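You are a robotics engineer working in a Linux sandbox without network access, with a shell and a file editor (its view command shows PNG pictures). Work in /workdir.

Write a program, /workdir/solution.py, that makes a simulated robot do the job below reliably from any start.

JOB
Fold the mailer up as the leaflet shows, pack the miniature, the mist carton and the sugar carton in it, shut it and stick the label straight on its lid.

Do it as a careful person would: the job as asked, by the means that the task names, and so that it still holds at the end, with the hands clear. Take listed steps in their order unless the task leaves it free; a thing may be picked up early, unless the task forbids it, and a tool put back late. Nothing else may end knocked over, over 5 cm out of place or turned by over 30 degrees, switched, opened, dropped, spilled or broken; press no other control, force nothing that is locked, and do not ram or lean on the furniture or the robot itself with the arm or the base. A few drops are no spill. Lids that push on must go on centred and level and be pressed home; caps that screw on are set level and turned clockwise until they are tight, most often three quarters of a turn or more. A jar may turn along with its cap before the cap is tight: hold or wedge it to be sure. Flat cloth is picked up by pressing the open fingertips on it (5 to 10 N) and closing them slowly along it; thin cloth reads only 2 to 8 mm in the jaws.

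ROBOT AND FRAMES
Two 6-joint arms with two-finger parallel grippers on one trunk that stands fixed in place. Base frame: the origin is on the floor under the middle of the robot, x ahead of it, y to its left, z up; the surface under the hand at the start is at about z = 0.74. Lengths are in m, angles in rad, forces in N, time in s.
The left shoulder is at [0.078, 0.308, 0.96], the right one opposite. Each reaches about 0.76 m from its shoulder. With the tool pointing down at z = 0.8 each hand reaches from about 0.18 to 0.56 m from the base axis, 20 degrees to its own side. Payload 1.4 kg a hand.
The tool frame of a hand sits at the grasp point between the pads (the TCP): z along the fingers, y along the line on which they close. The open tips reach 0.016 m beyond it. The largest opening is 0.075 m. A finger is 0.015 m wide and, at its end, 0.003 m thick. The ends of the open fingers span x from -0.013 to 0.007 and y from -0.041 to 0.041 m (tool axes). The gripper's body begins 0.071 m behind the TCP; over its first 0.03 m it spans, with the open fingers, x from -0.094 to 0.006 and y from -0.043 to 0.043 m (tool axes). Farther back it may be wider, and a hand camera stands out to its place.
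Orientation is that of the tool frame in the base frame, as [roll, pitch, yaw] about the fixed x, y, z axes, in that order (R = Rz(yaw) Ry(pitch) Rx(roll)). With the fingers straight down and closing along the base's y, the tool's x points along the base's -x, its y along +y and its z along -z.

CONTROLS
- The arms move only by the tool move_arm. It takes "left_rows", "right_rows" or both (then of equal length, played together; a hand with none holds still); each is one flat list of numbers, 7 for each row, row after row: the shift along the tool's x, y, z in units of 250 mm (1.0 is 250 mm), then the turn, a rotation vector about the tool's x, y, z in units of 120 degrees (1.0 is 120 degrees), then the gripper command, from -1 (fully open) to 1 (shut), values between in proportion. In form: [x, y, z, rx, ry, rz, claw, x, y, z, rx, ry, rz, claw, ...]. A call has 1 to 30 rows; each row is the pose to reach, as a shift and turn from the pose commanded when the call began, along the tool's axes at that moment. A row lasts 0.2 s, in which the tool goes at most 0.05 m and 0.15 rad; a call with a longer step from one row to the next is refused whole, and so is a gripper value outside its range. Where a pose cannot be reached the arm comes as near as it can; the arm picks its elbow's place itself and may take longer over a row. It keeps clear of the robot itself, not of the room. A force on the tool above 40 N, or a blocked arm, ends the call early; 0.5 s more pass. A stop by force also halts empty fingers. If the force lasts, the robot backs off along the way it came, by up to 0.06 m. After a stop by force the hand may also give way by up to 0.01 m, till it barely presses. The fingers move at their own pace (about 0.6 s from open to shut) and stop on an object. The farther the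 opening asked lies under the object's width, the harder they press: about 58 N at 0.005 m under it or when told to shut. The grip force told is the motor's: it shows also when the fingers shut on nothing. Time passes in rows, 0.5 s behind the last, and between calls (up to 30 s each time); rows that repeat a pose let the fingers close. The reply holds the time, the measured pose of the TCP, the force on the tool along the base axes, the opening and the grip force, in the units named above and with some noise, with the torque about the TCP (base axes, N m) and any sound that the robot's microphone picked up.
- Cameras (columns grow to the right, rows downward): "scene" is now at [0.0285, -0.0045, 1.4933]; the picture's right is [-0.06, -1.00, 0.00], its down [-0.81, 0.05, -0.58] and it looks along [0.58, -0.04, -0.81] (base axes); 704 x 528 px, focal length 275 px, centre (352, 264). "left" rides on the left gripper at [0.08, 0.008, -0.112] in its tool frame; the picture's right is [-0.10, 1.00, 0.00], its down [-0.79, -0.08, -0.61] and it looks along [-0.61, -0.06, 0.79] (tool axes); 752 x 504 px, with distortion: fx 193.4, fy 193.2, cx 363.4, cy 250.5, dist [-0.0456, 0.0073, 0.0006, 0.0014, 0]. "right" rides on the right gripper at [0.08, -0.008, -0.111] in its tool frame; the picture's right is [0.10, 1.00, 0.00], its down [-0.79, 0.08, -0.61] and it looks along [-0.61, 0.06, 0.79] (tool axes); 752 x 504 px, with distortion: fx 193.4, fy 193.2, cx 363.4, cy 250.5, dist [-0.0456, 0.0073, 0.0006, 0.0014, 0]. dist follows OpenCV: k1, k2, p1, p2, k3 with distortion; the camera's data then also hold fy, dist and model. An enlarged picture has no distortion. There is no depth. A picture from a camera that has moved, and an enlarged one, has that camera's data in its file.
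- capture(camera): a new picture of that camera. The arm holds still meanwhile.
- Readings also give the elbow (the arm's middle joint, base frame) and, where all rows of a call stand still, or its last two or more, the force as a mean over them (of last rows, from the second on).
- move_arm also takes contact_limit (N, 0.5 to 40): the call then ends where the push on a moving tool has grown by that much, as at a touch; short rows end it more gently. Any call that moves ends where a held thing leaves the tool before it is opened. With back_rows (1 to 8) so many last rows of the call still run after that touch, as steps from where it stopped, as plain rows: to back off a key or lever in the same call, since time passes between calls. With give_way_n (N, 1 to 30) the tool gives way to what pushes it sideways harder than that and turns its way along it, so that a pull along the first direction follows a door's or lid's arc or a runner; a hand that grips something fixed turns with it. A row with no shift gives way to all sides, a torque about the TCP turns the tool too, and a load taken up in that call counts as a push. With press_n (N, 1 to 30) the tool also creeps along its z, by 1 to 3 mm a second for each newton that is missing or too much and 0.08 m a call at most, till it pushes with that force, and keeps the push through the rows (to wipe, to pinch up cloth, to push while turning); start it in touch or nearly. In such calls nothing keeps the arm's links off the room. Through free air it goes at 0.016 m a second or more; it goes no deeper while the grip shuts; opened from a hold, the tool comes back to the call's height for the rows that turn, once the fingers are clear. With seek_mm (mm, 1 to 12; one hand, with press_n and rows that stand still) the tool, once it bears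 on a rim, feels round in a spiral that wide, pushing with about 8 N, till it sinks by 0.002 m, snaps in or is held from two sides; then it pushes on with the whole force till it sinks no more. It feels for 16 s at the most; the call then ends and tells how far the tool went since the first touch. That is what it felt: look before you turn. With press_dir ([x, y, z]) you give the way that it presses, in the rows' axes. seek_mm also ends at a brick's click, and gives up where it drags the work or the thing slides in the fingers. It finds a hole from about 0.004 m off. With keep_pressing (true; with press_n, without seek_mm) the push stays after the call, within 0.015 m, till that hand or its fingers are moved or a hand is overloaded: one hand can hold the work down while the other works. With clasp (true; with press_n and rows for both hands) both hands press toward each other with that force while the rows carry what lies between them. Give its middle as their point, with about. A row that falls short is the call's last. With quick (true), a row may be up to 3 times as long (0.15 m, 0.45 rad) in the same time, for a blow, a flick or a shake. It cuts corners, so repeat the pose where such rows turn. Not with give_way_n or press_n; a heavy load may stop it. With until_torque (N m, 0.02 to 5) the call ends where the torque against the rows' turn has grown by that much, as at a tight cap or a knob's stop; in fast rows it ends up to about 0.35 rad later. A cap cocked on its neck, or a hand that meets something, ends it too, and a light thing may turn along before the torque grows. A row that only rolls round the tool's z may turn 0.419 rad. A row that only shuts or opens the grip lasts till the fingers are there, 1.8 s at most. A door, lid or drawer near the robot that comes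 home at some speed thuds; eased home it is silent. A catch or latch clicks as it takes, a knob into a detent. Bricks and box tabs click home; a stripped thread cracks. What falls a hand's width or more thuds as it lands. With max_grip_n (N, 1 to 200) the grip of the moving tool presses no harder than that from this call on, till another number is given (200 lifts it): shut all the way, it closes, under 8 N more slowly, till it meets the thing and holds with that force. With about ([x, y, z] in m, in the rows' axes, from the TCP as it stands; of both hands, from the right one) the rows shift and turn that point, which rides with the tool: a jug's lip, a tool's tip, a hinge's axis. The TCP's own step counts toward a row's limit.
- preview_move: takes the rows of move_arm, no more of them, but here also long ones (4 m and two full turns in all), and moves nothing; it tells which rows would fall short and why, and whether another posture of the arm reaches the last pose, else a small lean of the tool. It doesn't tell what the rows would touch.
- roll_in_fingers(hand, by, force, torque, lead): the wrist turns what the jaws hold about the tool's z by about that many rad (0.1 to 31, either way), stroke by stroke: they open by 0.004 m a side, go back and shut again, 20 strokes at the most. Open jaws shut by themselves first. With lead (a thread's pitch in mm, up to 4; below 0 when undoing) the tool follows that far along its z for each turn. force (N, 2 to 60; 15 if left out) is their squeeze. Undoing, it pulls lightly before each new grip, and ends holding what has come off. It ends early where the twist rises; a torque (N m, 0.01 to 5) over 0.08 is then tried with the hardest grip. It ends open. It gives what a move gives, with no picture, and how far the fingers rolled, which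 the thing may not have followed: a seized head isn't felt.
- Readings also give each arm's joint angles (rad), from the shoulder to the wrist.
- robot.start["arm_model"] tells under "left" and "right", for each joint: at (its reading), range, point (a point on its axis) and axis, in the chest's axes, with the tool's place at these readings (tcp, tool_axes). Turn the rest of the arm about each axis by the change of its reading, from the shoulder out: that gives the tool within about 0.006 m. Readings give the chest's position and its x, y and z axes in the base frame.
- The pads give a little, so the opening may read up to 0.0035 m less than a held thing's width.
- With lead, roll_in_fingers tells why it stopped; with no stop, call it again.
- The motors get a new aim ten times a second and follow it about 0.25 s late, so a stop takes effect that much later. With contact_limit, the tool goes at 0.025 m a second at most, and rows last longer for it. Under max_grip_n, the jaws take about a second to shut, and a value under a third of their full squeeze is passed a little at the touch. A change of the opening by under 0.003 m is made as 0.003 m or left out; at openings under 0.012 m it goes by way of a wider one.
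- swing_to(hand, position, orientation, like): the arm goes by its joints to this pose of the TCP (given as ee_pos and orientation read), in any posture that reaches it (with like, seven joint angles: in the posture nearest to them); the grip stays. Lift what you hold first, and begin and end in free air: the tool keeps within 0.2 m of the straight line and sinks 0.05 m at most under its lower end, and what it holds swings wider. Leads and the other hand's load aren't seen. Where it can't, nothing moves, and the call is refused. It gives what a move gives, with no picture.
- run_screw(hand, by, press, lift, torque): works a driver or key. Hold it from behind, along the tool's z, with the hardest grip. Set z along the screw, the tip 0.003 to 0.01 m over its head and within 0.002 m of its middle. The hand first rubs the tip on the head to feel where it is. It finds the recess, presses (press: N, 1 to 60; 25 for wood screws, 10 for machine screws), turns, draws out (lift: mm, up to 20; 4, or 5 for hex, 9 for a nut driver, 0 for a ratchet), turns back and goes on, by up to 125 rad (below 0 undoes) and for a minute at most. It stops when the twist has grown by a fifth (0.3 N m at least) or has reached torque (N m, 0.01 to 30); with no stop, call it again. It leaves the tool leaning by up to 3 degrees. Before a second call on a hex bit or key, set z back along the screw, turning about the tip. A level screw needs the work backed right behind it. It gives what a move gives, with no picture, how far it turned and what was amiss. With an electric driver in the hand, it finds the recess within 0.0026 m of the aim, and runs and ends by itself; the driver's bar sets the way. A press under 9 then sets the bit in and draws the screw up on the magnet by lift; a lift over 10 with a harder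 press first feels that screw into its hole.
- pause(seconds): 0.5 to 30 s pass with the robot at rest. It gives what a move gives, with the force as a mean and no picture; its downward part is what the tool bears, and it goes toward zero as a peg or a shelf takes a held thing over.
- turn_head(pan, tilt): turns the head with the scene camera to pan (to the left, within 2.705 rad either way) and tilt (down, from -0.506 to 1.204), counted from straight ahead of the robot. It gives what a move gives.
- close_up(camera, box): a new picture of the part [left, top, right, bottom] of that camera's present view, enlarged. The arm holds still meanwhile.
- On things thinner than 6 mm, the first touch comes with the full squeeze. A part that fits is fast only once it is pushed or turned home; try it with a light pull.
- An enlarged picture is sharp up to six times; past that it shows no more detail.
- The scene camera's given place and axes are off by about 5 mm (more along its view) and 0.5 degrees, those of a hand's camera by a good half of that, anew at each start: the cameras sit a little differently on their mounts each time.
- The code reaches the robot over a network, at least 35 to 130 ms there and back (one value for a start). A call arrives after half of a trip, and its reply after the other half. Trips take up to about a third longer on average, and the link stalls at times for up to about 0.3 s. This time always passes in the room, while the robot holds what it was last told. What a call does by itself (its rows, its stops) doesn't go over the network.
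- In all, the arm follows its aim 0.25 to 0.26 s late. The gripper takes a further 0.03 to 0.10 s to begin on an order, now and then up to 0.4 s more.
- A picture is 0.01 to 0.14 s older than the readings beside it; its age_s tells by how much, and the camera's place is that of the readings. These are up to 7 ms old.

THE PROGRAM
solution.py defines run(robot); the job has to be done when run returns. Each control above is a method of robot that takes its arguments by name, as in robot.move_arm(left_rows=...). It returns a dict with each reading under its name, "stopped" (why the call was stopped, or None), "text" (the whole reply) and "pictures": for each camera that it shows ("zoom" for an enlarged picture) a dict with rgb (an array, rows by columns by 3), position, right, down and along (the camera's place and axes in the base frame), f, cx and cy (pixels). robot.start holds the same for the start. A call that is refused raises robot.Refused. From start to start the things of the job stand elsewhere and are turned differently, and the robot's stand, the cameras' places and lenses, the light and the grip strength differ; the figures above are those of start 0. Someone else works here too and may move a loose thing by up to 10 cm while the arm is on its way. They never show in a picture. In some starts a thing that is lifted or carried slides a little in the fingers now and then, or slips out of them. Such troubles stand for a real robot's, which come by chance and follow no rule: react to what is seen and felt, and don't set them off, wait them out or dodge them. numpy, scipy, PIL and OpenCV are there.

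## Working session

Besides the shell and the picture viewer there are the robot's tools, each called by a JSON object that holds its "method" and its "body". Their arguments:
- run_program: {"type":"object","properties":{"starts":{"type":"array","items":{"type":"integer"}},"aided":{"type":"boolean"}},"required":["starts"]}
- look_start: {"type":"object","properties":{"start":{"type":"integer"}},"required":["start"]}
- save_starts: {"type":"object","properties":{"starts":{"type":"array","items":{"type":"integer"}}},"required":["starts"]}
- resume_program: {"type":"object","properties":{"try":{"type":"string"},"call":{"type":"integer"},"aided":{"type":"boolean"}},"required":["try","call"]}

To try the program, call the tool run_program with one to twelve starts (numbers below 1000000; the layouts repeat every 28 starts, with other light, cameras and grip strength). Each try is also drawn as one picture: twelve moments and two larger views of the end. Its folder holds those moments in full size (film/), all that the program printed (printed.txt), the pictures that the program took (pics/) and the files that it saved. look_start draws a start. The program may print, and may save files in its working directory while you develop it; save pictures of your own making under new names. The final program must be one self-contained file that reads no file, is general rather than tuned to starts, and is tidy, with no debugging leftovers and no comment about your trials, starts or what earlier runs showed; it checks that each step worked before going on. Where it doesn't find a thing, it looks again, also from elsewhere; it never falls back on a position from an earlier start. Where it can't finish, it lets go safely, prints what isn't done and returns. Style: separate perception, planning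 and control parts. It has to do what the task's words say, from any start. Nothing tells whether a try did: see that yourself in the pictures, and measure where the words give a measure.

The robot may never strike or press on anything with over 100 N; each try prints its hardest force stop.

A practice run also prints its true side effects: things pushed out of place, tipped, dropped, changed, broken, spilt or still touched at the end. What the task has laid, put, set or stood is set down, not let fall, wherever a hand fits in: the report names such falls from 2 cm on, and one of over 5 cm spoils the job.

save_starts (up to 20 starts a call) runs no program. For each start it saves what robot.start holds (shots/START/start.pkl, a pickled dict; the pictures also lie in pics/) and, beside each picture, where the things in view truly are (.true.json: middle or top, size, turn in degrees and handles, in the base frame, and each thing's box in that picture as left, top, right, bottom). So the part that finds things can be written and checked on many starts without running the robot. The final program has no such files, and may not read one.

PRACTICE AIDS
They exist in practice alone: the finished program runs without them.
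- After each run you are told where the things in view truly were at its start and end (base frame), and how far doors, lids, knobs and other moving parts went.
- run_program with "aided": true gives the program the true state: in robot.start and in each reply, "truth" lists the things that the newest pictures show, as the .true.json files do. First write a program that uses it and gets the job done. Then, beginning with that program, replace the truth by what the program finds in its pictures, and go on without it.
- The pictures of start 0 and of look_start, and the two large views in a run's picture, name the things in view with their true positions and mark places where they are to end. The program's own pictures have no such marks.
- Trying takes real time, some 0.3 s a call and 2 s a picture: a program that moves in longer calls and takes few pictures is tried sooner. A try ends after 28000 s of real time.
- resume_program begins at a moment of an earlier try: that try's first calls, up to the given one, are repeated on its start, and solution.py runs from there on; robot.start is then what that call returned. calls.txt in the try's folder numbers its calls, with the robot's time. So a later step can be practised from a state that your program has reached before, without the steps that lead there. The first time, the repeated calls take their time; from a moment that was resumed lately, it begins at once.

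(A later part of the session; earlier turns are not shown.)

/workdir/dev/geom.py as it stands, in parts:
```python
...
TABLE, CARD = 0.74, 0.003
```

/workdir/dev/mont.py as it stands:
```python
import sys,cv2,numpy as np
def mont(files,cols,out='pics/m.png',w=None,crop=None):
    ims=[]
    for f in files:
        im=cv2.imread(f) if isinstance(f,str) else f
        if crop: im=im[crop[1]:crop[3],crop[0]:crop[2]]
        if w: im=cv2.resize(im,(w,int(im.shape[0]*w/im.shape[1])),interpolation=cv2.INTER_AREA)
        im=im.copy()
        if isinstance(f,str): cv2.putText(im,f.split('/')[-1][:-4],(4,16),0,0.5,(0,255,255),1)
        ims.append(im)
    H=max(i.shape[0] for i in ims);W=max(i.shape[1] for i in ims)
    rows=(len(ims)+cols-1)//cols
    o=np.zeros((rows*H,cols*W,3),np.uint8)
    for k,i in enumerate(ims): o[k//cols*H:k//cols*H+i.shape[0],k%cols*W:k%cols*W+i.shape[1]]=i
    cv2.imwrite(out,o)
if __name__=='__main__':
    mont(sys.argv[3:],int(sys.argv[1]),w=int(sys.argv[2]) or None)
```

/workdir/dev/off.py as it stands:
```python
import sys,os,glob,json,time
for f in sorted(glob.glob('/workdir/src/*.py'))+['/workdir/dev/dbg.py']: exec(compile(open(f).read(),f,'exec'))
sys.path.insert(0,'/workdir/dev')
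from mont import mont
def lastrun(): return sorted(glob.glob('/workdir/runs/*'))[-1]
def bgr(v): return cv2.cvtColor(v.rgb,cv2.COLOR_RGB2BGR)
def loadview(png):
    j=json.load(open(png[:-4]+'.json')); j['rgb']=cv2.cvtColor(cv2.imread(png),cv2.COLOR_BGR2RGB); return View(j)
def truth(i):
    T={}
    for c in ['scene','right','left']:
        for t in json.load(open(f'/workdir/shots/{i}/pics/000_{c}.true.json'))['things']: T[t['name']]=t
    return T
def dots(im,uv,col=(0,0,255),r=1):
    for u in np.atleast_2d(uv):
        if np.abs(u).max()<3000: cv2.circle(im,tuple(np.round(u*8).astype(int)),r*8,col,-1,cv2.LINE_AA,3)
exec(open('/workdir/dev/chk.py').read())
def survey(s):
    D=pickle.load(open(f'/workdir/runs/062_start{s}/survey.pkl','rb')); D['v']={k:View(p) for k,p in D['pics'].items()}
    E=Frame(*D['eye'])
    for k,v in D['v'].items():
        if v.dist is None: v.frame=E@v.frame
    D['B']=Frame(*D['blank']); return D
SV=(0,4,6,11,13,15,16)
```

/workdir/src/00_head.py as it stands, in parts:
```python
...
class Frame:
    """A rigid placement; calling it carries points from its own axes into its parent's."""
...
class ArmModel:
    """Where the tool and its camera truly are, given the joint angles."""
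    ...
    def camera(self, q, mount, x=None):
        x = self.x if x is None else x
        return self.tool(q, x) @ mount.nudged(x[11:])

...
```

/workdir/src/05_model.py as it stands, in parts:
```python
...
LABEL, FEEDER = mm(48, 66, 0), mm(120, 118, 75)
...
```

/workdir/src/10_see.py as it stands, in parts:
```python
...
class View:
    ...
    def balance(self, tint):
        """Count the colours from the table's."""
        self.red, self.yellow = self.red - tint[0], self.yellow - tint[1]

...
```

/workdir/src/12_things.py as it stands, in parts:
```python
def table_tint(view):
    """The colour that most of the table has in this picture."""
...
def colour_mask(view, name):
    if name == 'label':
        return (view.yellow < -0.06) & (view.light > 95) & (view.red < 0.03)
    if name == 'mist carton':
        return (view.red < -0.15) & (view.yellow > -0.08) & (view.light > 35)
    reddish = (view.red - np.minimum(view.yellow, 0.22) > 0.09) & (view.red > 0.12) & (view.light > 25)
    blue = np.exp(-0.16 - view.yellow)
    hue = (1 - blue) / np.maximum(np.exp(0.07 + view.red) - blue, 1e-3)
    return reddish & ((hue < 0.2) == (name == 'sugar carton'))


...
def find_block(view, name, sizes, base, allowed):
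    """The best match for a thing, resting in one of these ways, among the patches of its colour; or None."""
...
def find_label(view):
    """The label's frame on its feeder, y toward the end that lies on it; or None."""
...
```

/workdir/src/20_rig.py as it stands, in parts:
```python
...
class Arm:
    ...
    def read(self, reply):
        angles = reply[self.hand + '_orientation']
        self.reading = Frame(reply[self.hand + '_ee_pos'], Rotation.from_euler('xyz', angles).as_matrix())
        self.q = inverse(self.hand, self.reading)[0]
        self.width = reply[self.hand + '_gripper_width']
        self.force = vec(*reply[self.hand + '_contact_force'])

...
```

View /workdir/pics/m.png

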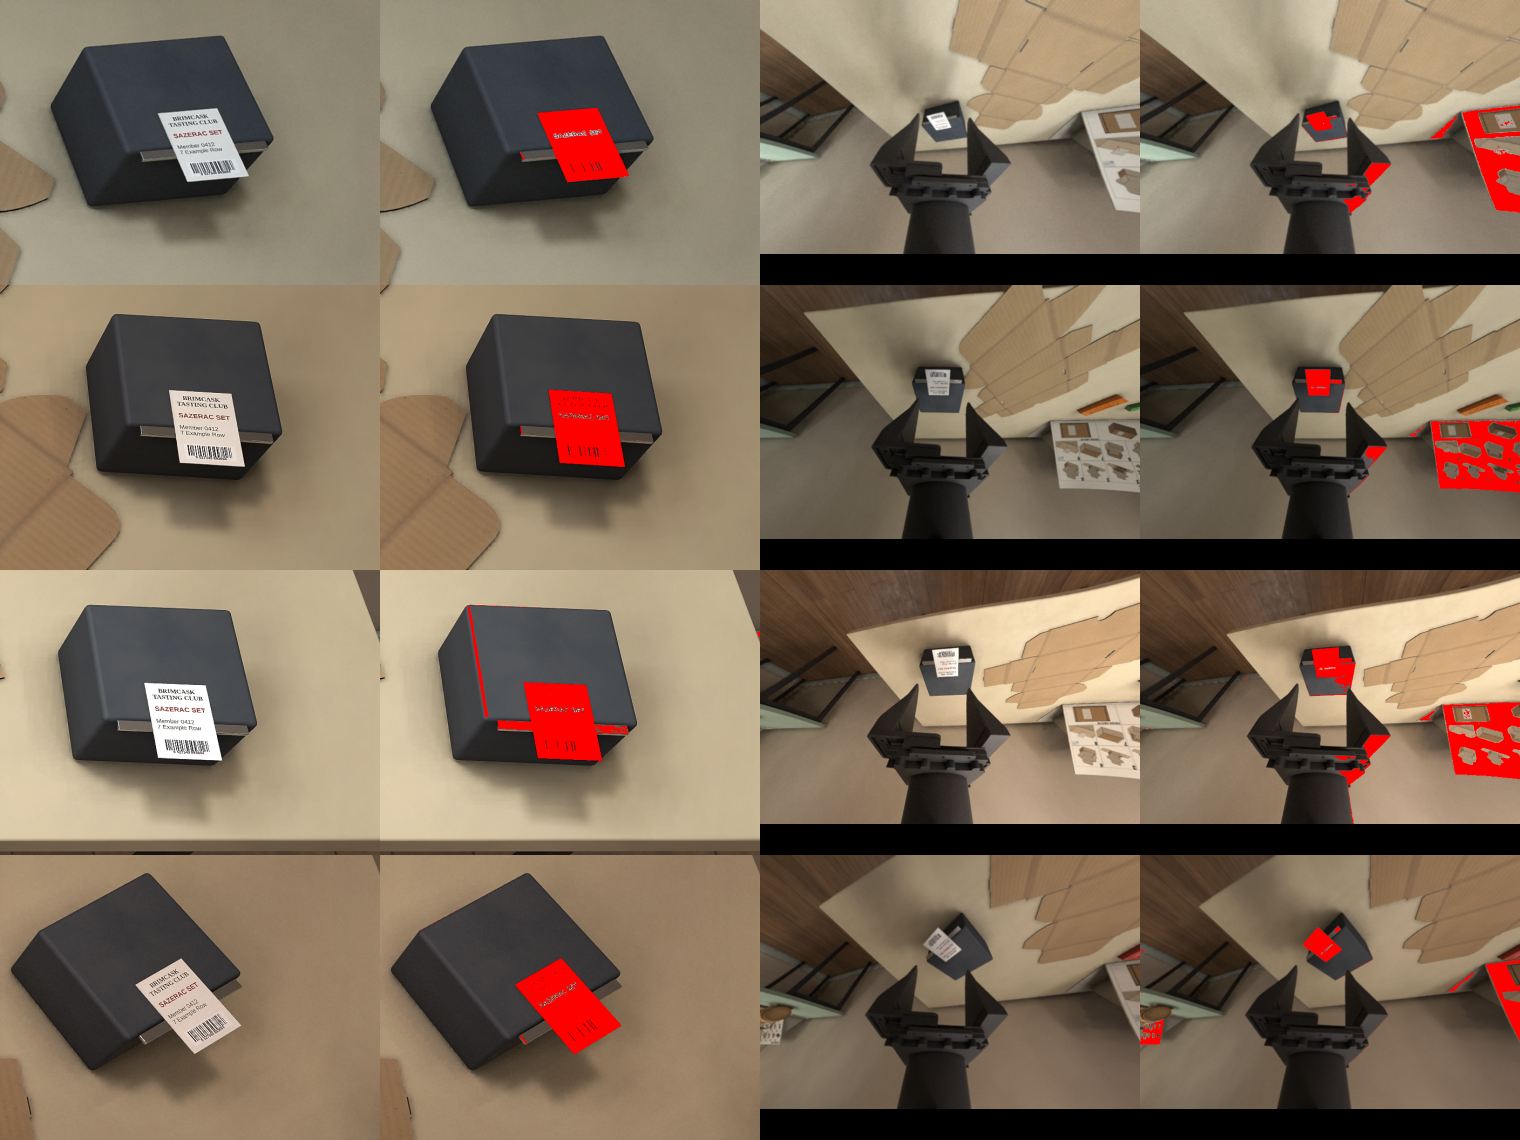

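```bash
cd /workdir && python - <<'EOF'
s=open('src/12_things.py').read()
s=s.replace("""        return (view.yellow < -0.06) & (view.light > 95) & (view.red < 0.03)
""","""        white = view.light * ((view.yellow < -0.06) & (view.red < 0.03))
        return white > np.maximum(95, 0.75 * cv2.dilate(white, np.ones((121, 121))))
""")
open('src/12_things.py','w').write(s)
EOF
cat > /tmp/h.py <<'EOF'
exec(open('/workdir/dev/off.py').read())
ims=[]
for s in SV:
    D=survey(s); V=D['v']; tint=table_tint(V['table'])
    k='hlabel'; v=V[k]
    m=ArmModel('right'); m.x=D['x']['right']; q,p,R=D['S'][k]; v.frame=m.camera(q,Frame(p,R)); v.balance(table_tint(v))
    b=find_block(v,'label',[LABEL],TABLE+FEEDER[2],lambda p:True)
    T=D['T']['label']
    print(s,v.frame.p.round(3), None if b is None else (b.frame.p-T['centre']).round(3), find_label(v))
EOF
python /tmp/h.py; python /tmp/g.py
```

```text
0 [ 0.352 -0.411  0.992] [ 0.004 -0.008  0.   ] <__main__.Frame object at 0x7f401cf88470>
4 [ 0.373 -0.342  0.991] [-0.    -0.001  0.   ] <__main__.Frame object at 0x7f401cf87050>
6 [ 0.191 -0.31   0.994] [0.012 0.008 0.   ] <__main__.Frame object at 0x7f401cf939b0>
11 [ 0.163 -0.372  0.992] [0.003 0.011 0.   ] <__main__.Frame object at 0x7f401cf93b30>
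13 [ 0.312 -0.347  0.994] [ 0.004 -0.01   0.   ] <__main__.Frame object at 0x7f401cf70cb0>
15 [ 0.258 -0.356  0.992] [-0.013  0.016  0.   ] None
16 [ 0.192 -0.363  0.996] [-0.005 -0.     0.   ] <__main__.Frame object at 0x7f401cf8a690>
 0 [0.04 0.12] fr 0.270 l 0.42 B  -2, -6, -1 lab  -1, -7, -0  -2, -8, -0   4, -8, -1
      |   2, -7, -1   1, -8, -1  -2, -6,  0 |   3, -7,  0   1, -8,  0  -1, -7,  0 |   4, -7, -1  -0, -8, -0   4, -7,  2 1.7s
 4 [-0.03  0.12] fr 0.315 l 0.53 B  -3, -2, -1 lab  -4, -1, -0  -5, -2, -0  -0, -1,  0
      |   1, -2, -2  -1, -3, -0  -3, -1,  1 |  -0, -2, -2  -1, -3, -1  -4, -1, -1 |   4, -1, -0   0, -3, -0  -1, -1, -1 1.4s
 6 [0.09 0.16] fr 0.225 l 0.64 B   7,  9,  0 lab  10, 10,  0   9,  9,  0  12,  8,  0
      |   8,  9, -0   7,  8,  0   7,  9,  1 |   9, 12,  0   9, 11, -0   8, 10,  0 |  11, 10,  7   7,  8,  2   9,  9,  1 1.5s
11 [0.1  0.23] fr 0.190 l 0.54 B  -2, 10,  0 lab   1, 10,  1   0, 10,  1   3, 11,  1
      |  -1, 10,  0  -2,  9,  0 |  -1, 11,  2  -1, 10,  0  -1,  8,  1 |   0, 13, -1  -2, 10, -1  -1, 10,  1 1.4s
13 [0.11 0.19] fr 0.320 l 0.57 B   1,-10, -1 lab   2,-10, -0   1,-11, -0   4,-10,  0
      |   7,-12,  3   4,-12,  1   7,-10,  3 |   6,-10, -2   5,-12, -2   8,-11,  1 |   6, -9, -5   5,-10, -0   5, -8,  1 1.4s
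15 [0.09 0.18] fr 0.310 l 0.58 B  -9,  6,  0 lab  -7,  7, -0  -8,  6,  0    none   
      |    none     -8,  4,  1  -9,  7,  0 |  -5,  7, -1  -7,  5, -1  -6,  8, -1 |  -4,  6,  7  -8,  5,  2  -4,  8,  5 1.0s
16 [0.16 0.22] fr 0.185 l 0.53 B  -7,  1,  0 lab  -6,  1, -0  -7,  1, -0  -5, -0,  0
      |  -6,  2,  1  -6,  0, -0  -6,  0,  0 |  -5,  2, -1  -6,  1,  1  -6, -0,  0 |  -1,  1,  3  -6,  0,  1  -4,  0, -1 1.5s
```

View /workdir/pics/m.png

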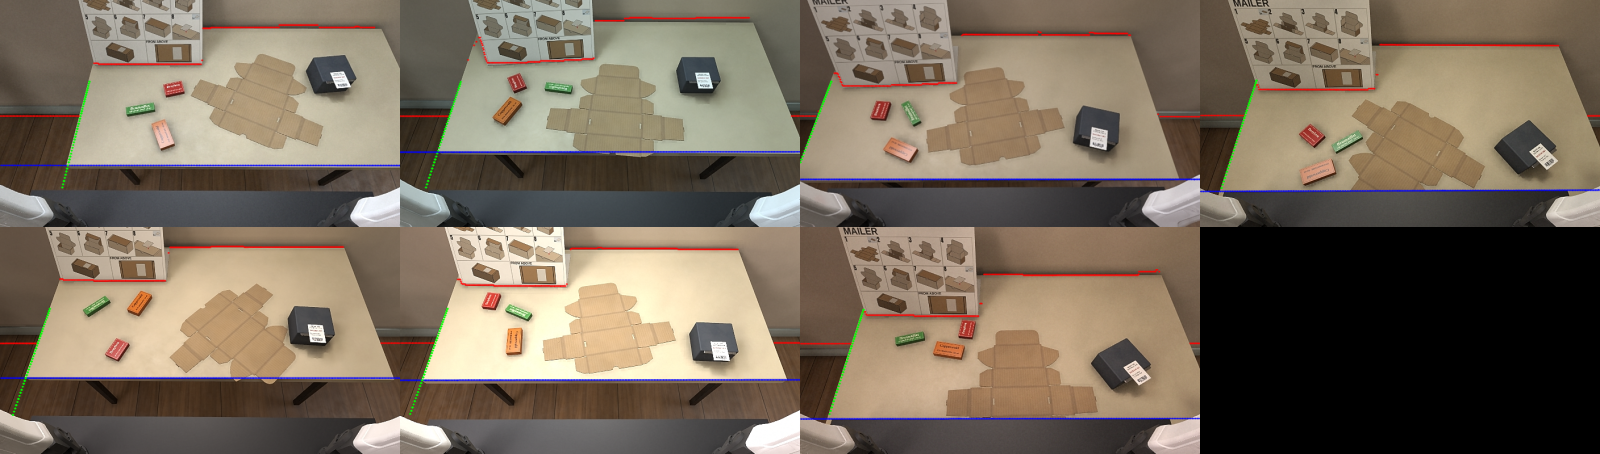

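```bash
cd /workdir && cat src/25_poses.py src/40_fold.py
```

```text
# ----------------------------------------------------------------------------------------------
# Planning: poses. All are written for the right hand in the mailer's frame (mm, degrees); the
# left hand takes their mirror image.
# ----------------------------------------------------------------------------------------------

OUT, BACK, UP = np.eye(3)


def steps(first, last, step):
    """Values from behind first up to last, about step apart."""
    return np.linspace(first, last, int(np.ceil(abs(last - first) / step)) + 1)[1:]


def pose(at, lean=(0, 0), camera=90, width=0., push=(0, 0, 0), finger=None):
    """Fingertips at a place, pointing down with a lean (inward, backward).

    camera: where the hand's camera stands, from outward (0) over the front (90) to inward (180).
    finger: if given, the place is that of the fingertip which lies this way."""
    z = unit([-np.tan(np.radians(lean[0])), np.tan(np.radians(lean[1])), -1])
    y = unit(np.cross(z, [cos(camera), -sin(camera), 0]))
    R = np.array([np.cross(y, z), y, z]).T
    aside = 0 if finger is None else np.sign(y @ finger) * (width / 2 + 1.5) / 1000
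    return Aim(Frame(mm(*at) - R @ vec(0, aside, TIP), R), width / 1000, push)


def on(panel, point, **angles):
    """Where a point of the flat blank gets to when creases are folded."""
    return Mailer(Frame(), angles).place(panel)(mm(*point)) * 1000


def turning(panel, first, last):
    """What carries a thing along with a wall from one angle to another."""
    return Mailer(Frame(), {panel: last}).place(panel) @ Mailer(Frame(), {panel: first}).place(panel).inverse()


class Sweep:
    """One open finger that takes a flat panel by its edge and swings it over its crease."""

    def __init__(self, crease, way, length, torque, lean, camera, width):
        self.crease, self.way, self.length, self.torque = vec(*crease, 1.5), way, length, torque
        self.lean, self.camera, self.width = lean, camera, width
        self.tilt = abs(vec(*lean, 0) @ way)

    def at(self, angle, overlap, squeeze=0., press=1., clear=0., up=0.):
        """The fingertip overlaps the edge, squeezes toward the crease (N) and pushes press times what the crease takes."""
        along, across = self.way * cos(angle) + UP * sin(angle), UP * cos(angle) - self.way * sin(angle)
        if angle + self.tilt < 90:
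            shaft, face = self.way * sin(self.tilt) + UP * cos(self.tilt), self.way * cos(self.tilt) - UP * sin(self.tilt)
            lever, place = self.length, self.length * along - 1.5 * across - overlap * shaft + 1.5 * face
        else:
            lever, place = self.length - overlap, (self.length - overlap) * along - 3 * across
        push = press * self.torque / lever * across - squeeze * along
        lean = max(self.lean[0], np.interp(angle, (100, 160), (0, 25))), self.lean[1]
        return pose(self.crease + place + clear * self.way + up * UP, lean, self.camera, self.width, push, self.way)


FRONT_EAR = Sweep((90, -76), OUT, 42, 50, (8, 0), 90, 40)
BACK_EAR = Sweep((90, 76), OUT, 42, 50, (8, 0), 90, 40)
FRONT_WALL = Sweep((45, -46.5), -BACK, 66.5, 170, (25, 30), 0, 30)


def under_front_ear(x=120, z=0.5, width=30):
    return pose((x, -80, z), (55, 0), 90, width, finger=-UP)


def on_front_ear(angle, width=0, up=0, wall=90):
    return pose(on('front earR', (115, -88.5, 1.5), front=wall, **{'front earR': angle}) + up * UP, (0, 0), min(180 - angle, 160), width)


def on_front_wall(z=42, width=0, down=0, y=-46.5):
    return pose((55, y, z), (25, 0), 0, width, -down * UP)


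def on_box_front(width=0, up=0, down=0):
    return pose((45 + 0.3 * up, -46.5, 46 + up), (42, 0), 0, width, -down * UP)


def on_back_ear(wall, lean, width=0, up=0, down=0):
    grip = on('back earR', (121, 88.5, 1.5), back=wall, **{'back earR': 90})
    return pose(grip + 13 * vec(0, sin(lean), -cos(lean)) + up * UP, (0, lean), 90, width, -down * UP)


def against_lid(angle, clear=0):
    return pose(on('flap', (10, 245, 6 + clear), back=90, lid=angle), (45, 15 - angle / 3), 20, push=(clear == 0) * vec(0, cos(angle), sin(angle)))


def under_side(x, z):
    return pose((x, 5, z), (50, 0))


def behind_side(angle):
    """The inner fingertip behind the side's flat strip, which stands at that angle."""
    lean = np.interp(angle, (30, 90), (50, 30)), np.interp(angle, (0, 90), (0, 15))
    return pose(on('outerR', (205, -5, -2), outerR=angle), lean, 90, np.interp(angle, (45, 90), (0, 58)), vec(-sin(angle), 0, cos(angle)), -OUT)


def over_side(angle):
    """The inner fingertip on the inner wall, rolled over by that angle, the other behind the outer wall."""
    place = on('innerR', (212, -5, -1.5), outerR=90, topR=angle / 2, innerR=angle / 2) - np.interp(angle, (105, 160), (0, 8)) * UP
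    lean = np.interp(angle, (0, 90, 150), (30, 20, 0)), np.interp(angle, (0, 25), (15, 20))
    width = np.interp(angle, (90, 120, 150, 170), (58, 50, 35, 20))
    return pose(place, lean, 90, width, 1.2 * vec(-cos(angle), 0, -sin(angle)) * (angle < 100) - 1.5 * UP * (angle >= 100), -OUT)


def astride_side(width, z=14, push=(0, 0, 0), y=-5):
    return pose((90, y, z), (0, 20), 90, width, push)


def behind_wing(angle, lid, clear=0., press=1.):
    """The front fingertip on the wing's outer face; from 100 degrees on, the rear one closes in behind the lid."""
    place = on('wingR', (124, 163, -2 - clear), back=90, lid=lid, wingR=angle)
    width = min(70, 42 * sin(angle) + 2 + np.interp(angle, (100, 140, 170), (20, 3, -1.5))) if angle > 90 else 70
    push = press * (angle < 125) * 1.3 * vec(-sin(angle), -cos(angle), 0)
    return pose(place, (58, 0), 0, width, push, -BACK).tilted(-8)


def on_flap(angle, lid, width=0., clear=0., skew=0.):
    """The jaws round the flap's corner."""
    place = on('flap', (50 + 0.77 * clear, 230 + 0.64 * clear, 1.5), back=90, lid=lid, flap=angle)
    return pose(place, (50, 0), 0, width).tilted(lid + angle + skew)


def on_side_top(x, up=0, down=0):
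    return pose((x, -5, 74 + up), (54, 0), 0, 36, -down * UP)


def over_flap(flap, lid, clear=0.):
    """The front fingertip on the flap's outer face, the rear one closing in on the lid."""
    lean = np.interp(lid, (-20, 42), (24, 6))
    front = on('flap', (25, 241, -1.5 - clear), back=90, lid=lid, flap=flap)
    across, outer = vec(0, cos(lean), sin(lean)), vec(0, cos(lid), sin(lid))
    span = (on('lid', (25, 150, -1.5), back=90, lid=lid) - front) @ outer / (across @ outer)
    normal = np.clip((flap - 55) / 40, 0, 1) * 4 * (clear == 0)
    along = (np.clip((lid + 20) / 40, 0, 1) * 150 * (clear == 0) - normal * (38 + 90 * cos(flap))) / (90 * sin(flap))
    push = normal * -vec(0, cos(lid + flap), sin(lid + flap)) + along * vec(0, -sin(lid + flap), cos(lid + flap))
    return pose(front, (12, lean), 0, min(72, span - 3 + np.interp(flap, (85, 114), (12, 0))), push, -BACK)


def on_lid(lid, lean, width, force, back=0.):
    """The rear fingertip on the lid."""
    place = on('lid', (25, 163, -1), back=90, lid=lid)
    return pose(place, (12, lean), 0, width, back * BACK - force * UP, BACK)


def lift_edge(hand, panel, top):
    """Raise a flat panel by the friction of a fingertip on its edge."""
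    hand.rise(100)
    hand.go(panel.at(0, -0.5, press=0, clear=6, up=100), panel.at(0, -0.5, press=0, clear=6, up=10), speed=0.18)
    hand.settle()
    hand.go(panel.at(0, -0.5, press=0, clear=6), speed=0.03)
    hand.go(*(panel.at(0, -0.5, squeeze, 0) for squeeze in (0, 1, 5)), speed=0.02)
    hand.go(*(panel.at(angle, -0.5, 5) for angle in steps(0, top, 3)), speed=0.03)


def fold_back_ear(hand):
    lift_edge(hand, BACK_EAR, 36)
    hand.job.note('lifted', hand)
    hand.go(*(BACK_EAR.at(a, np.interp(a, (36, 80), (0, 12)), np.interp(a, (36, 80), (5, 0))) for a in steps(36, 90, 5)), speed=0.04)
    hand.job.note('90', hand)
    hand.go(*(BACK_EAR.at(a, 12) for a in steps(90, 168, 8)), speed=0.05)
    hand.job.note('168', hand)
    hand.rig.robot.pause(seconds=3)
    hand.go(*(BACK_EAR.at(a, 12, press=0) for a in steps(168, 80, 12)), speed=0.08)
    hand.rise(100)
    hand.job.note('free', hand)


def fold_front_wall(hand):
    lift_edge(hand, FRONT_EAR, 42)
    hand.job.note('lifted', hand)
    hand.go(FRONT_EAR.at(42, 0, press=0), FRONT_EAR.at(27, 0, press=0), FRONT_EAR.at(17, 0, press=0, clear=15), speed=0.04)
    hand.job.note('ear set', hand)
    hand.go(under_front_ear(150, 50), under_front_ear(150, 8))
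    hand.go(under_front_ear(142, 2), under_front_ear(120, 2), speed=0.04)
    hand.job.note('under', hand)
    clamp = pose(on('front earR', (108, -80, 1.5), **{'front earR': 35}), (55, 0))
    hand.go(clamp.opened(12), clamp, clamp, speed=0.05)
    hand.job.note('clamp', hand)
    hand.go(*(clamp.carried(turning('front', 0, a)) for a in steps(0, 33, 6)), speed=0.05)
    hand.job.note('33', hand)
    hand.rig.robot.pause(seconds=3)
    loose = clamp.carried(turning('front', 0, 15)).opened(30)
    hand.go(clamp.carried(turning('front', 0, 15)), loose, loose.shifted(mm(45, 0, 35)), speed=0.08)
    hand.job.note('wall set', hand)
    hand.go(FRONT_WALL.at(14, 10, press=0, clear=18, up=60), FRONT_WALL.at(14, 10, press=0, clear=18))
    hand.settle()
    hand.go(FRONT_WALL.at(14, 10, press=0), FRONT_WALL.at(14, 10, 3), speed=0.04)
    hand.job.note('touch', hand)
    last = 14
    for end in (40, 70, 100, 125, 145, 155):
        hand.go(*(FRONT_WALL.at(a, np.interp(a, (14, 60), (10, 14)), np.interp(a, (14, 60), (3, 0)), np.interp(a, (125, 155), (1, 5)))
                  for a in steps(last, end, 6)), speed=0.05)
        last = end
        hand.job.note(end, hand)
    hand.rig.robot.pause(seconds=8)
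    hand.go(FRONT_WALL.at(145, 14), *(FRONT_WALL.at(a, 14, press=0) for a in steps(145, 76, 12)), speed=0.08)
    hand.go(hand.aim.shifted(mm(0, -25, 45)))
    hand.job.note('free', hand)


def fold_front_ear(hand):
    hand.rise(110)
    hand.go(on_front_ear(0, 44, 70, 85), on_front_ear(0, 44, 0, 85))
    hand.go(on_front_ear(0, 10, 0, 87), on_front_ear(20), speed=0.06)
    hand.job.note('grip', hand)
    hand.go(*(on_front_ear(a) for a in steps(20, 162, 10)), speed=0.1)
    hand.job.note('162', hand)
    hand.rig.robot.pause(seconds=8)
    hand.go(*(on_front_ear(a) for a in steps(162, 90, 15)), on_front_ear(90, 25), on_front_ear(90, 25, 70))
    hand.job.note('free', hand)


def grip_front_wall(hand):
    hand.rise(110)
    hand.go(on_front_wall(110, 44, y=-50), on_front_wall(width=44, y=-50))
    hand.go(on_front_wall(width=10), on_front_wall(), on_front_wall(), on_front_wall(down=12), speed=0.05)


def raise_back_wall(hand):
    hand.rise(110)
    hand.go(on_back_ear(0, 0, 30, 80), on_back_ear(0, 0, 30))
    wall = 0
    for turn in (60, 58, None):
        hand.go(on_back_ear(wall, 0, 12), on_back_ear(wall, 0), on_back_ear(wall, 0), speed=0.05)
        hand.job.note('grip', hand)
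        hand.go(*(on_back_ear(wall + a, a) for a in steps(0, turn or 94 - wall, 6)), speed=0.08)
        hand.job.note('turned', hand)
        if turn:
            hand.rig.robot.pause(seconds=4)
            rest = 0.6 * (wall + turn - 11)
            hand.go(*(on_back_ear(wall + a, a) for a in steps(turn, rest - wall, 8)), on_back_ear(rest, rest - wall, 14), on_back_ear(rest, 0, 14))
            wall = rest
            hand.job.note(f'rest {rest}', hand)
    hand.go(hand.aim.pushing(-20 * UP), speed=0.04)
    hand.job.note('down', hand)


def bend_lid_back(hand):
    hand.rise(200)
    hand.go(against_lid(0, 30), against_lid(0, 4))
    hand.go(*(against_lid(a) for a in steps(0, -50, 8)), speed=0.08)
    hand.job.note('lid back', hand)
    hand.rig.robot.pause(seconds=3)
    hand.go(*(against_lid(a, 5) for a in steps(-50, -10, 10)), against_lid(0, 25))
    hand.job.note('lid free', hand)


def get_under_side(hand, lifted):
    holder, held = hand.other, hand.other.aim
    hand.go(under_side(220, 140), under_side(255, 50))
    holder.go(held.pushing((0, 0, 0)), *lifted, speed=0.06)
    hand.job.note('raised', holder)
    hand.go(under_side(255, 8))
    hand.go(under_side(215, 8), under_side(212, 30), speed=0.05)
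    hand.job.note('under', hand)
    holder.go(*lifted[-2::-1], held.pushing((0, 0, 0)), held, speed=0.06)
    hand.job.note('down', hand, holder)


def roll_side(hand):
    hand.go(*(behind_side(a) for a in steps(15, 90, 8)), speed=0.08)
    hand.job.note('90', hand)
    hand.go(*(over_side(a) for a in steps(0, 90, 15)), speed=0.05)
    hand.job.note('over', hand)
    hand.job.keep()
    clicks = hand.rig.clicks
    hand.go(*(over_side(a) for a in (105, 120, 135, 150, 160, 170)), speed=0.05)
    hand.job.note(170, hand)
    for width in (7.2, 6.2, 7.8, 5):
        hand.go(astride_side(18, 25), astride_side(18, 38), astride_side(width, 38), astride_side(width, 38), speed=0.04)
        for jaws, z, force in ((width, 30, 12), (width, 20, 21), (12, 20, 21)):
            if hand.rig.clicks == clicks:
                hand.go(astride_side(jaws, z, -force * UP), speed=0.04)
                hand.job.note(force, hand)
        hand.go(astride_side(1000 * hand.aim.width, 25), speed=0.06)
        if hand.rig.clicks > clicks:
            return
    raise Trouble('a side wall does not click home')


def carry(hand, target):
    """Lift the mailer by what the hand holds and set it down at another place."""
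    held = hand.aim.pushing((0, 0, 0))
    lifted = held.shifted(0.035 * UP)
    hand.go(held, lifted, speed=0.08)
    hand.job.box = Mailer(target, hand.job.box.angles)
    hand.go(lifted)
    hand.go(held, held.pushing(-12 * UP), speed=0.06)


def fold_wing(hand, lid):
    start = behind_wing(0, lid, 12, 0)
    hand.go(start.shifted(mm(45, 0, 40)), start)
    hand.job.note('behind', hand)
    last = 0
    for end in (45, 90, 120, 150, 172):
        hand.go(*(behind_wing(a, np.interp(a, (0, 45), (lid, -8))) for a in steps(last, end, 10)), speed=0.07)
        hand.job.note(end, hand)
        last = end
    hand.rig.robot.pause(seconds=4)
    hand.go(*(behind_wing(a, -12, 4, 0) for a in steps(172, 80, 15)), speed=0.08)
    hand.go(hand.aim.shifted(mm(50, 0, 20)))
    hand.job.note('free', hand)


def fold_flap(hand, lid):
    hand.go(on_flap(0, lid, 60, 60, -lid), on_flap(0, lid, 60, 0, -lid))
    hand.job.note('astride', hand)
    hand.go(on_flap(10, -10, 30), on_flap(10, -10), on_flap(10, -10), speed=0.06)
    hand.job.note('grip', hand)
    hand.go(*(on_flap(a, np.interp(a, (10, 100), (-10, -28))) for a in steps(10, 100, 8)), speed=0.08)
    hand.job.note('folded', hand)
    hand.rig.robot.pause(seconds=4)
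    hand.go(*(on_flap(a, -22) for a in steps(100, 58, 10)), on_flap(58, -22, 40), on_flap(58, -22, 40, 60))
    hand.job.note('free', hand)


def grip_box(hand):
    hand.go(on_box_front(30, 60), on_box_front(30))
    hand.go(on_box_front(10), on_box_front(), on_box_front(), on_box_front(down=10), speed=0.06)


def release_box(hand):
    hand.go(on_box_front(), on_box_front(24), speed=0.06)
    hand.go(on_box_front(24, 60))
```

```bash
cd /workdir
sed -n 1,200p dev/dbg.py | awk 'NR<=200' | sed -n '1,30p;95,162p'; cat dev/mk.sh dev/close1.py dev/g1.py dev/g2.py dev/g3.py
```

```text
import pickle
np.set_printoptions(precision=4, suppress=True, linewidth=170)
LOG = []



class Spy:
    """Counts calls, and logs pictures and truth."""
    def __init__(self, robot):
        self.r = robot; self.start = robot.start; self.Refused = robot.Refused; self.n = globals().get('CALL0', 0); self.truth = {}
    def __getattr__(self, name):
        def call(**kw):
            rep = getattr(self.r, name)(**kw); self.n += 1
            txt = rep.get('text', '')
            if name == 'move_arm' and (globals().get('VERB') or any(w in txt.lower() for w in ('short', 'sound', 'click', 'microphone', 'heard'))):
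                print(f'#{self.n} TEXT', ' / '.join(l for l in txt.split('\n') if not l.startswith(('left_', 'right_', 'chest', 'head', 't:')))[:420])
            if rep.get('truth'):
                self.truth = {t['name'].replace('mailer ', ''): t for t in rep['truth']}
            return rep
        return call


def angles(g, tag=''):
    T = g.robot.truth
    m = T.get('mailer', {})
    print(f'#{g.robot.n} t={g.reply["t"]}', tag, m.get('centre'), m.get('yaw'), m.get('tilt'), ' '.join(f"{''.join(w[0] for w in k.split())}={t['now']:.0f}" for k, t in sorted(T.items()) if 'now' in t and abs(t['now']) > 0.5))


    if name: cv2.imwrite(name + '.png', cv2.cvtColor(np.ascontiguousarray(rgb), cv2.COLOR_RGB2BGR))
    return rgb
def ang(g, *names):
    T = g.robot.truth
    return [round(T[n]['now']) if n in T else None for n in names]


class X:
    """Experiment helper."""
    def __init__(s, robot):
        s.g, s.st = restore(robot); s.B = s.st['blank']; s.C = s.st.get('C') or s.B @ s.true().inverse()
    def true(s):
        m = s.g.robot.truth['mailer']; return Frame([*m['centre'][:2], TABLE], rz(m['yaw']))
    def go(s, speed=0.1, **k): s.g.move(speed=speed, **{h: [a.carried(s.B) if a else None for a in v] for h, v in k.items()})
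    def tgo(s, speed=0.1, **k):
        try: s.go(speed, **k)
        except Trouble as e: print('   !!', str(e)[:110])
    def drive(s, h, aims, most=8, speed=0.06): s.g.drive(h, [a.carried(s.B) for a in aims], most, speed)
    def S(s, *n, at=(0, 40, 30), size=0.45):
        s.g.look(s.B(mm(*at)), size); m = s.g.robot.truth['mailer']; c = (s.B.inverse() @ s.C)(m['centre']) * 1000
        short = {''.join(w[0] for w in k.split()): t for k, t in s.g.robot.truth.items() if 'now' in t}
        return ' '.join(f"{k}={t['now']:.0f}" for k, t in sorted(short.items()) if abs(t['now']) > 0.7) + f" |box {c[0]:.0f},{c[1]:.0f},{c[2]:.0f} {wrap(m['yaw'] - s.B.yaw):.0f} t{m['tilt']}"
    def now(s, h, d=None):
        a = s.g.arms[h]; B = s.B
        f = 0 if d is None else np.sign(a.tool.R[:, 1] @ B.R @ (vec(SIDE[h], 1, 1) * d)); p = B.inverse()(a.tool(vec(0, f * (a.width / 2 + .0015), TIP))) * 1000; L = B.R.T @ a.load
        return f'{h[0]}({p[0]:.0f},{p[1]:.0f},{p[2]:.1f} L {L[0]:.1f},{L[1]:.1f},{L[2]:.1f} w{a.width * 1000:.0f})'
    def keep(s, **k): keep(s.g, blank=s.B, C=s.C, **k)
    def sync(s):
        s.S(); s.B = s.C @ s.true()
    def lift(s, h, crease, r, y, top=60, N=3.5, T=1., verbose=True):
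        D = (-1, 0, 0)
        def A(a, out=0., n=N, t=T, up=0.):
            rr = r + 1.5 + out
            return tip(h, (-crease - rr * cd(a) - 1. * sd(a), y, 1.5 + rr * sd(a) - 1. * cd(a) + up), (8, 0), 270, 40, n * vec(cd(a), 0, -sd(a)) + t * vec(sd(a), 0, cd(a)), finger=D)
        s.go(**{h: [A(0, 6, 0, 0, 100), A(0, 6, 0, 0, 10)]}); s.g.settle(h)
        s.go(0.03, **{h: [A(0, 6, 0, 0)]})
        s.go(0.02, **{h: [A(0, 0, 0, 0), A(0, 0, 1, 0), A(0, 0, N, 0)]}); print('touch', s.now(h, D))
        for a in np.arange(6, top + 1, 6):
            s.go(0.03, **{h: [A(b) for b in (a - 3, a)]})
            if verbose: print(a, s.now(h, D), s.S())
        s.go(0.04, **{h: [A(top, 0, 0, 0), A(top - 15, 0, 0, 0), A(top - 25, 15, 0, 0)]}); print('free', s.S())


class Dev:
    """Job stand-in that takes the mailer from the truth."""
    hide = ()
    def __init__(s, robot):
        s.rig, s.st = restore(robot); B = s.st['blank']; s.C = s.st.get('C') or B @ s.true().inverse()
        s.box = Mailer(B); s.hands = {h: Hand(s, h) for h in HANDS}; s.L, s.R = s.hands['left'], s.hands['right']
    def true(s):
        m = s.rig.robot.truth['mailer']; return Frame([*m['centre'][:2], TABLE], rz(m['yaw']))
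    def S(s, at=(0, 40, 40), size=0.5):
        B = s.box.frame; s.rig.look(B(mm(*at)), size); T = s.rig.robot.truth; m = T['mailer']; c = (B.inverse() @ s.C)(m['centre']) * 1000
        short = {''.join(w[0] for w in k.split()): t for k, t in T.items() if 'now' in t}
        return ' '.join(f"{k}={t['now']:.0f}" for k, t in sorted(short.items()) if abs(t['now']) > 1.5 and not k.startswith(s.hide)) + f" |box {c[0]:.0f},{c[1]:.0f},{c[2]:.0f} {wrap(m['yaw'] - B.yaw):.0f} t{m['tilt']}"
    def now(s, hand):
        a = hand.arm; r = lambda v: ','.join(f'{x:.0f}' for x in v); t = vec(0, 0, TIP)
        now = hand.local(Aim(a.tool, a.width, a.load))
        return f"{hand.side}({r(now.frame(t) * 1000)} e {r((now.frame(t) - hand.aim.frame(t)) * 1000)} L {r(now.push)} w{a.width * 1000:.0f})"
    def note(s, tag, *hands, **k):
        print(f'#{s.rig.robot.n}', tag, *(s.now(h) for h in hands), s.S(**k))
    def trace(s, hand): s.note(np.round(hand.aim.push, 1), hand)
    def observe(s):
        s.S(); s.box = Mailer(s.C @ s.true())
    def keep(s, **k): keep(s.rig, blank=s.box.frame, C=s.C, **k)
    def tgo(s, hand, *a, **k):
        try: hand.go(*a, **k)
        except Trouble as e: print('   !!', str(e)[20:90])
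#!/bin/bash
# usage: mk.sh main.py [state.pkl]
cd /workdir; cat src/*.py dev/dbg.py $1 > solution.py
if [ -n "$2" ]; then python3 -c "print('\nSTATE =', repr(open('$2','rb').read()))" >> solution.py; fi
python3 -m py_compile solution.py

def run(robot):
    j = Dev(robot); L, R = j.L, j.R; j.hide = ('riw','rwt','row','liw','lwt','low','lfe','rfe','lbe','rbe'); note = j.note; x = 86
    R.go(*(over_flap(a, l) for l, a in ((-20,55),(-10,66),(0,80),(12,95),(24,107),(34,114),(42,117))), speed=0.06); note('A', R)
    R.follow([on_lid(l, b, 43, 5, 3.5) for l, b in ((46,10),(51,15),(56,19),(61,22))], 4)
    j.keep()
    R.follow([on_lid(l, 12, w, 6) for l, w in ((63,58),(68,64))], 4)
    L.go(on_side_top(x), on_side_top(x + 30, 30), speed=0.06); note('off', L)
    R.follow([on_lid(l, 12, 68, 7) for l in (76,83,90)], 5)
    for f in (12, 20):
        R.go(on_lid(90, 12, 68, f), speed=0.04); note(f, R)
    j.keep()
    R.rise(130); note('free', R, L)
    j.rig.robot.pause(seconds=10); note('later'); j.keep()

def at_label(y, z, tilt, width, skew=22, push=(0,0,0), x=0):
    """lower fingertip at (y, z)"""
    p = vec(x, y, z) + (width / 2) * vec(0, cos(tilt), sin(tilt))
    return pose(p, (skew, 0), 180, width, push).tilted(tilt)

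def run(robot):
    j = Dev(robot); L, R = j.L, j.R; g = j.rig
    g.look(); T = g.robot.truth
    F = j.C @ Frame(T['label']['centre'], rz(T['label']['yaw'])); print(F.p, F.yaw)
    def go(*a, speed=0.1, **k): g.move(speed, k, right=[x.carried(F) for x in a])
    def see(tag, at=None, size=0.16):
        g.look(F.p if at is None else at, size); t = g.robot.truth.get('label')
        tt(g, 'right', tag, F)
        if t: print('    ', g.robot.n, np.round((F.inverse() @ j.C)(t['centre']) * 1000), {k: v for k, v in t.items() if k not in ('name', 'centre')})
    go(at_label(-40, 60, 40, 30), speed=0.2); go(at_label(-40, 20, 40, 30), at_label(-37, -8.4, 40, 30)); R.settle(); see('front'); j.keep()
    go(at_label(-26, -8.4, 40, 30), speed=0.03); see('touch')
    go(at_label(-24.5, 0, 40, 20), at_label(-20.3, 7, 40, 8), speed=0.03); see('up')
    go(at_label(-20.3, 7, 40, 0), at_label(-20.3, 7, 40, 0), speed=0.03); see('shut'); j.keep()
    hzoom(g, 'right', (0, 0, 0.02), 60, 'z1')
    go(at_label(-20.3, 20, 40, 0), speed=0.03); see('peel')
    go(at_label(-20.3, 40, 40, 0), speed=0.03); see('peel')
    go(at_label(-25, 70, 40, 0), speed=0.05); see('off', F(mm(0,0,40))); j.keep()
    hzoom(g, 'right', (0, 0, 0.03), 70, 'z2')

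def at_label(y, z, tilt, width, skew=22, push=(0,0,0), x=0):
    """lower fingertip at (y, z)"""
    p = vec(x, y, z) + (width / 2) * vec(0, cos(tilt), sin(tilt))
    return pose(p, (skew, 0), 180, width, push).tilted(tilt)
def lay(a, tilt=62, w=0, back=0): return at_label(36 - 54.5 * cos(a) - back, 69.5 + 54.5 * sin(a), tilt, w)
def dab(x, y, up=0, f=0): return pose((x, y, 70 + up), (35, -15), 0, 0, -f * UP)
def run(robot):
    j = Dev(robot); L, R = j.L, j.R; g = j.rig; j.observe(); F = j.box.frame
    def see(tag, h='right', size=0.16):
        g.look(F(mm(0,0,70)), size); t = g.robot.truth.get('label')
        tt(g, h, tag, F)
        if t: print('    ', g.robot.n, np.round((F.inverse() @ j.C)(t['centre']) * 1000), t['yaw'], t['tilt'], t['foot_top_z'])
    R.go(lay(28).shifted(mm(60,0,50)), lay(28).shifted(mm(0,0,15)), speed=0.15); R.settle(); see('above'); j.keep()
    R.go(lay(28), speed=0.03); see('touch')
    R.go(lay(20), lay(12), lay(7), speed=0.03); see('laid')
    L.go(dab(80, 22, 80), dab(0, 22, 20), speed=0.2); L.go(dab(0, 22), dab(0, 22, 0, 4), speed=0.04); see('dab', 'left'); j.keep()
    R.go(lay(7, w=10), speed=0.03); see('open')
    R.go(lay(6, w=10, back=10), speed=0.03); see('back')
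    R.go(lay(6, w=10, back=25), speed=0.03); see('back')
    R.go(lay(6, w=10, back=25).shifted(mm(80,0,60))); L.rise(110); L.go(dab(130,0,80)); see('free'); j.keep()

SIZES = {'miniature': (98, 48, 20), 'mist carton': (98, 30, 17), 'sugar carton': (70, 50, 16)}
def run(robot):
    j = Dev(robot); L, R = j.L, j.R; g = j.rig; arm = L.arm
    release_box(R); R.go(pose((220, -30, 150), (40, 0), 0, 70)); j.observe()
    def where(n):
        g.look(); t = g.robot.truth.get(n)
        if t: print('   ', n, np.round((j.box.frame.inverse() @ j.C)(t['centre']) * 1000), wrap(t['yaw'] + 90), t['tilt'], 'w', arm.width, g.reply['left_gripper_force'])
        return t
    base = 3
    for n, (l, w, h) in SIZES.items():
        t = where(n); F = j.C @ Frame([*t['centre'][:2], TABLE], rz(t['yaw']))
        def G(F, z, width, lean): return pose((0, 0, z), (lean, 0), 0, width).carried(F)
        best = next((F @ Frame(R=rz(f)), lean) for lean in (0, 10, 20, 30) for f in (0, 180) if min(arm.model.solve(G(F @ Frame(R=rz(f)), z, 0, lean).frame)[1] for z in (5, 60)) > 0.06)
        F, lean = best; print(n, lean); z = h - 10; o = min(75, w + 24)
        g.move(0.2, left=[G(F, 110 if lean == 0 else 60, o, lean), G(F, 35, o, lean)]); g.settle('left')
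        g.move(0.06, left=[G(F, z, o, lean)]); tt(g, 'left', 'down', F)
        g.move(0.06, dict(max_grip_n=6), left=[G(F, z, w + 4, lean)]); g.move(0.06, dict(max_grip_n=6), left=[G(F, z, w - 20, lean)] * 3); where(n)
        held = arm.width * 1000
        g.move(0.1, left=[G(F, 50, w - 20, lean)]); where(n)
        P = lambda up, width: pose((0, 2, z + base + up), (lean, 0), 0, width)
        L.go(P(85 - base, w - 20).shifted(mm(150, 0, 0)), P(85 - base, w - 20), speed=0.15); L.settle(); where(n); j.keep()
        L.go(P(6, w - 20), speed=0.05); j.note('in', L); where(n); g.look(j.box.frame(mm(0, 0, 40)), 0.2)
        L.go(P(6, w + 4), P(6, w + 4), speed=0.05); j.note('open', L); where(n)
        L.go(P(110 - base, w + 4), speed=0.08); where(n)
        base += h
    L.go(pose((190, -30, 150), (50, 0), 0, 70), max_grip_n=200); g.look(j.box.frame(mm(0, 0, 40)), 0.2); j.keep()
```

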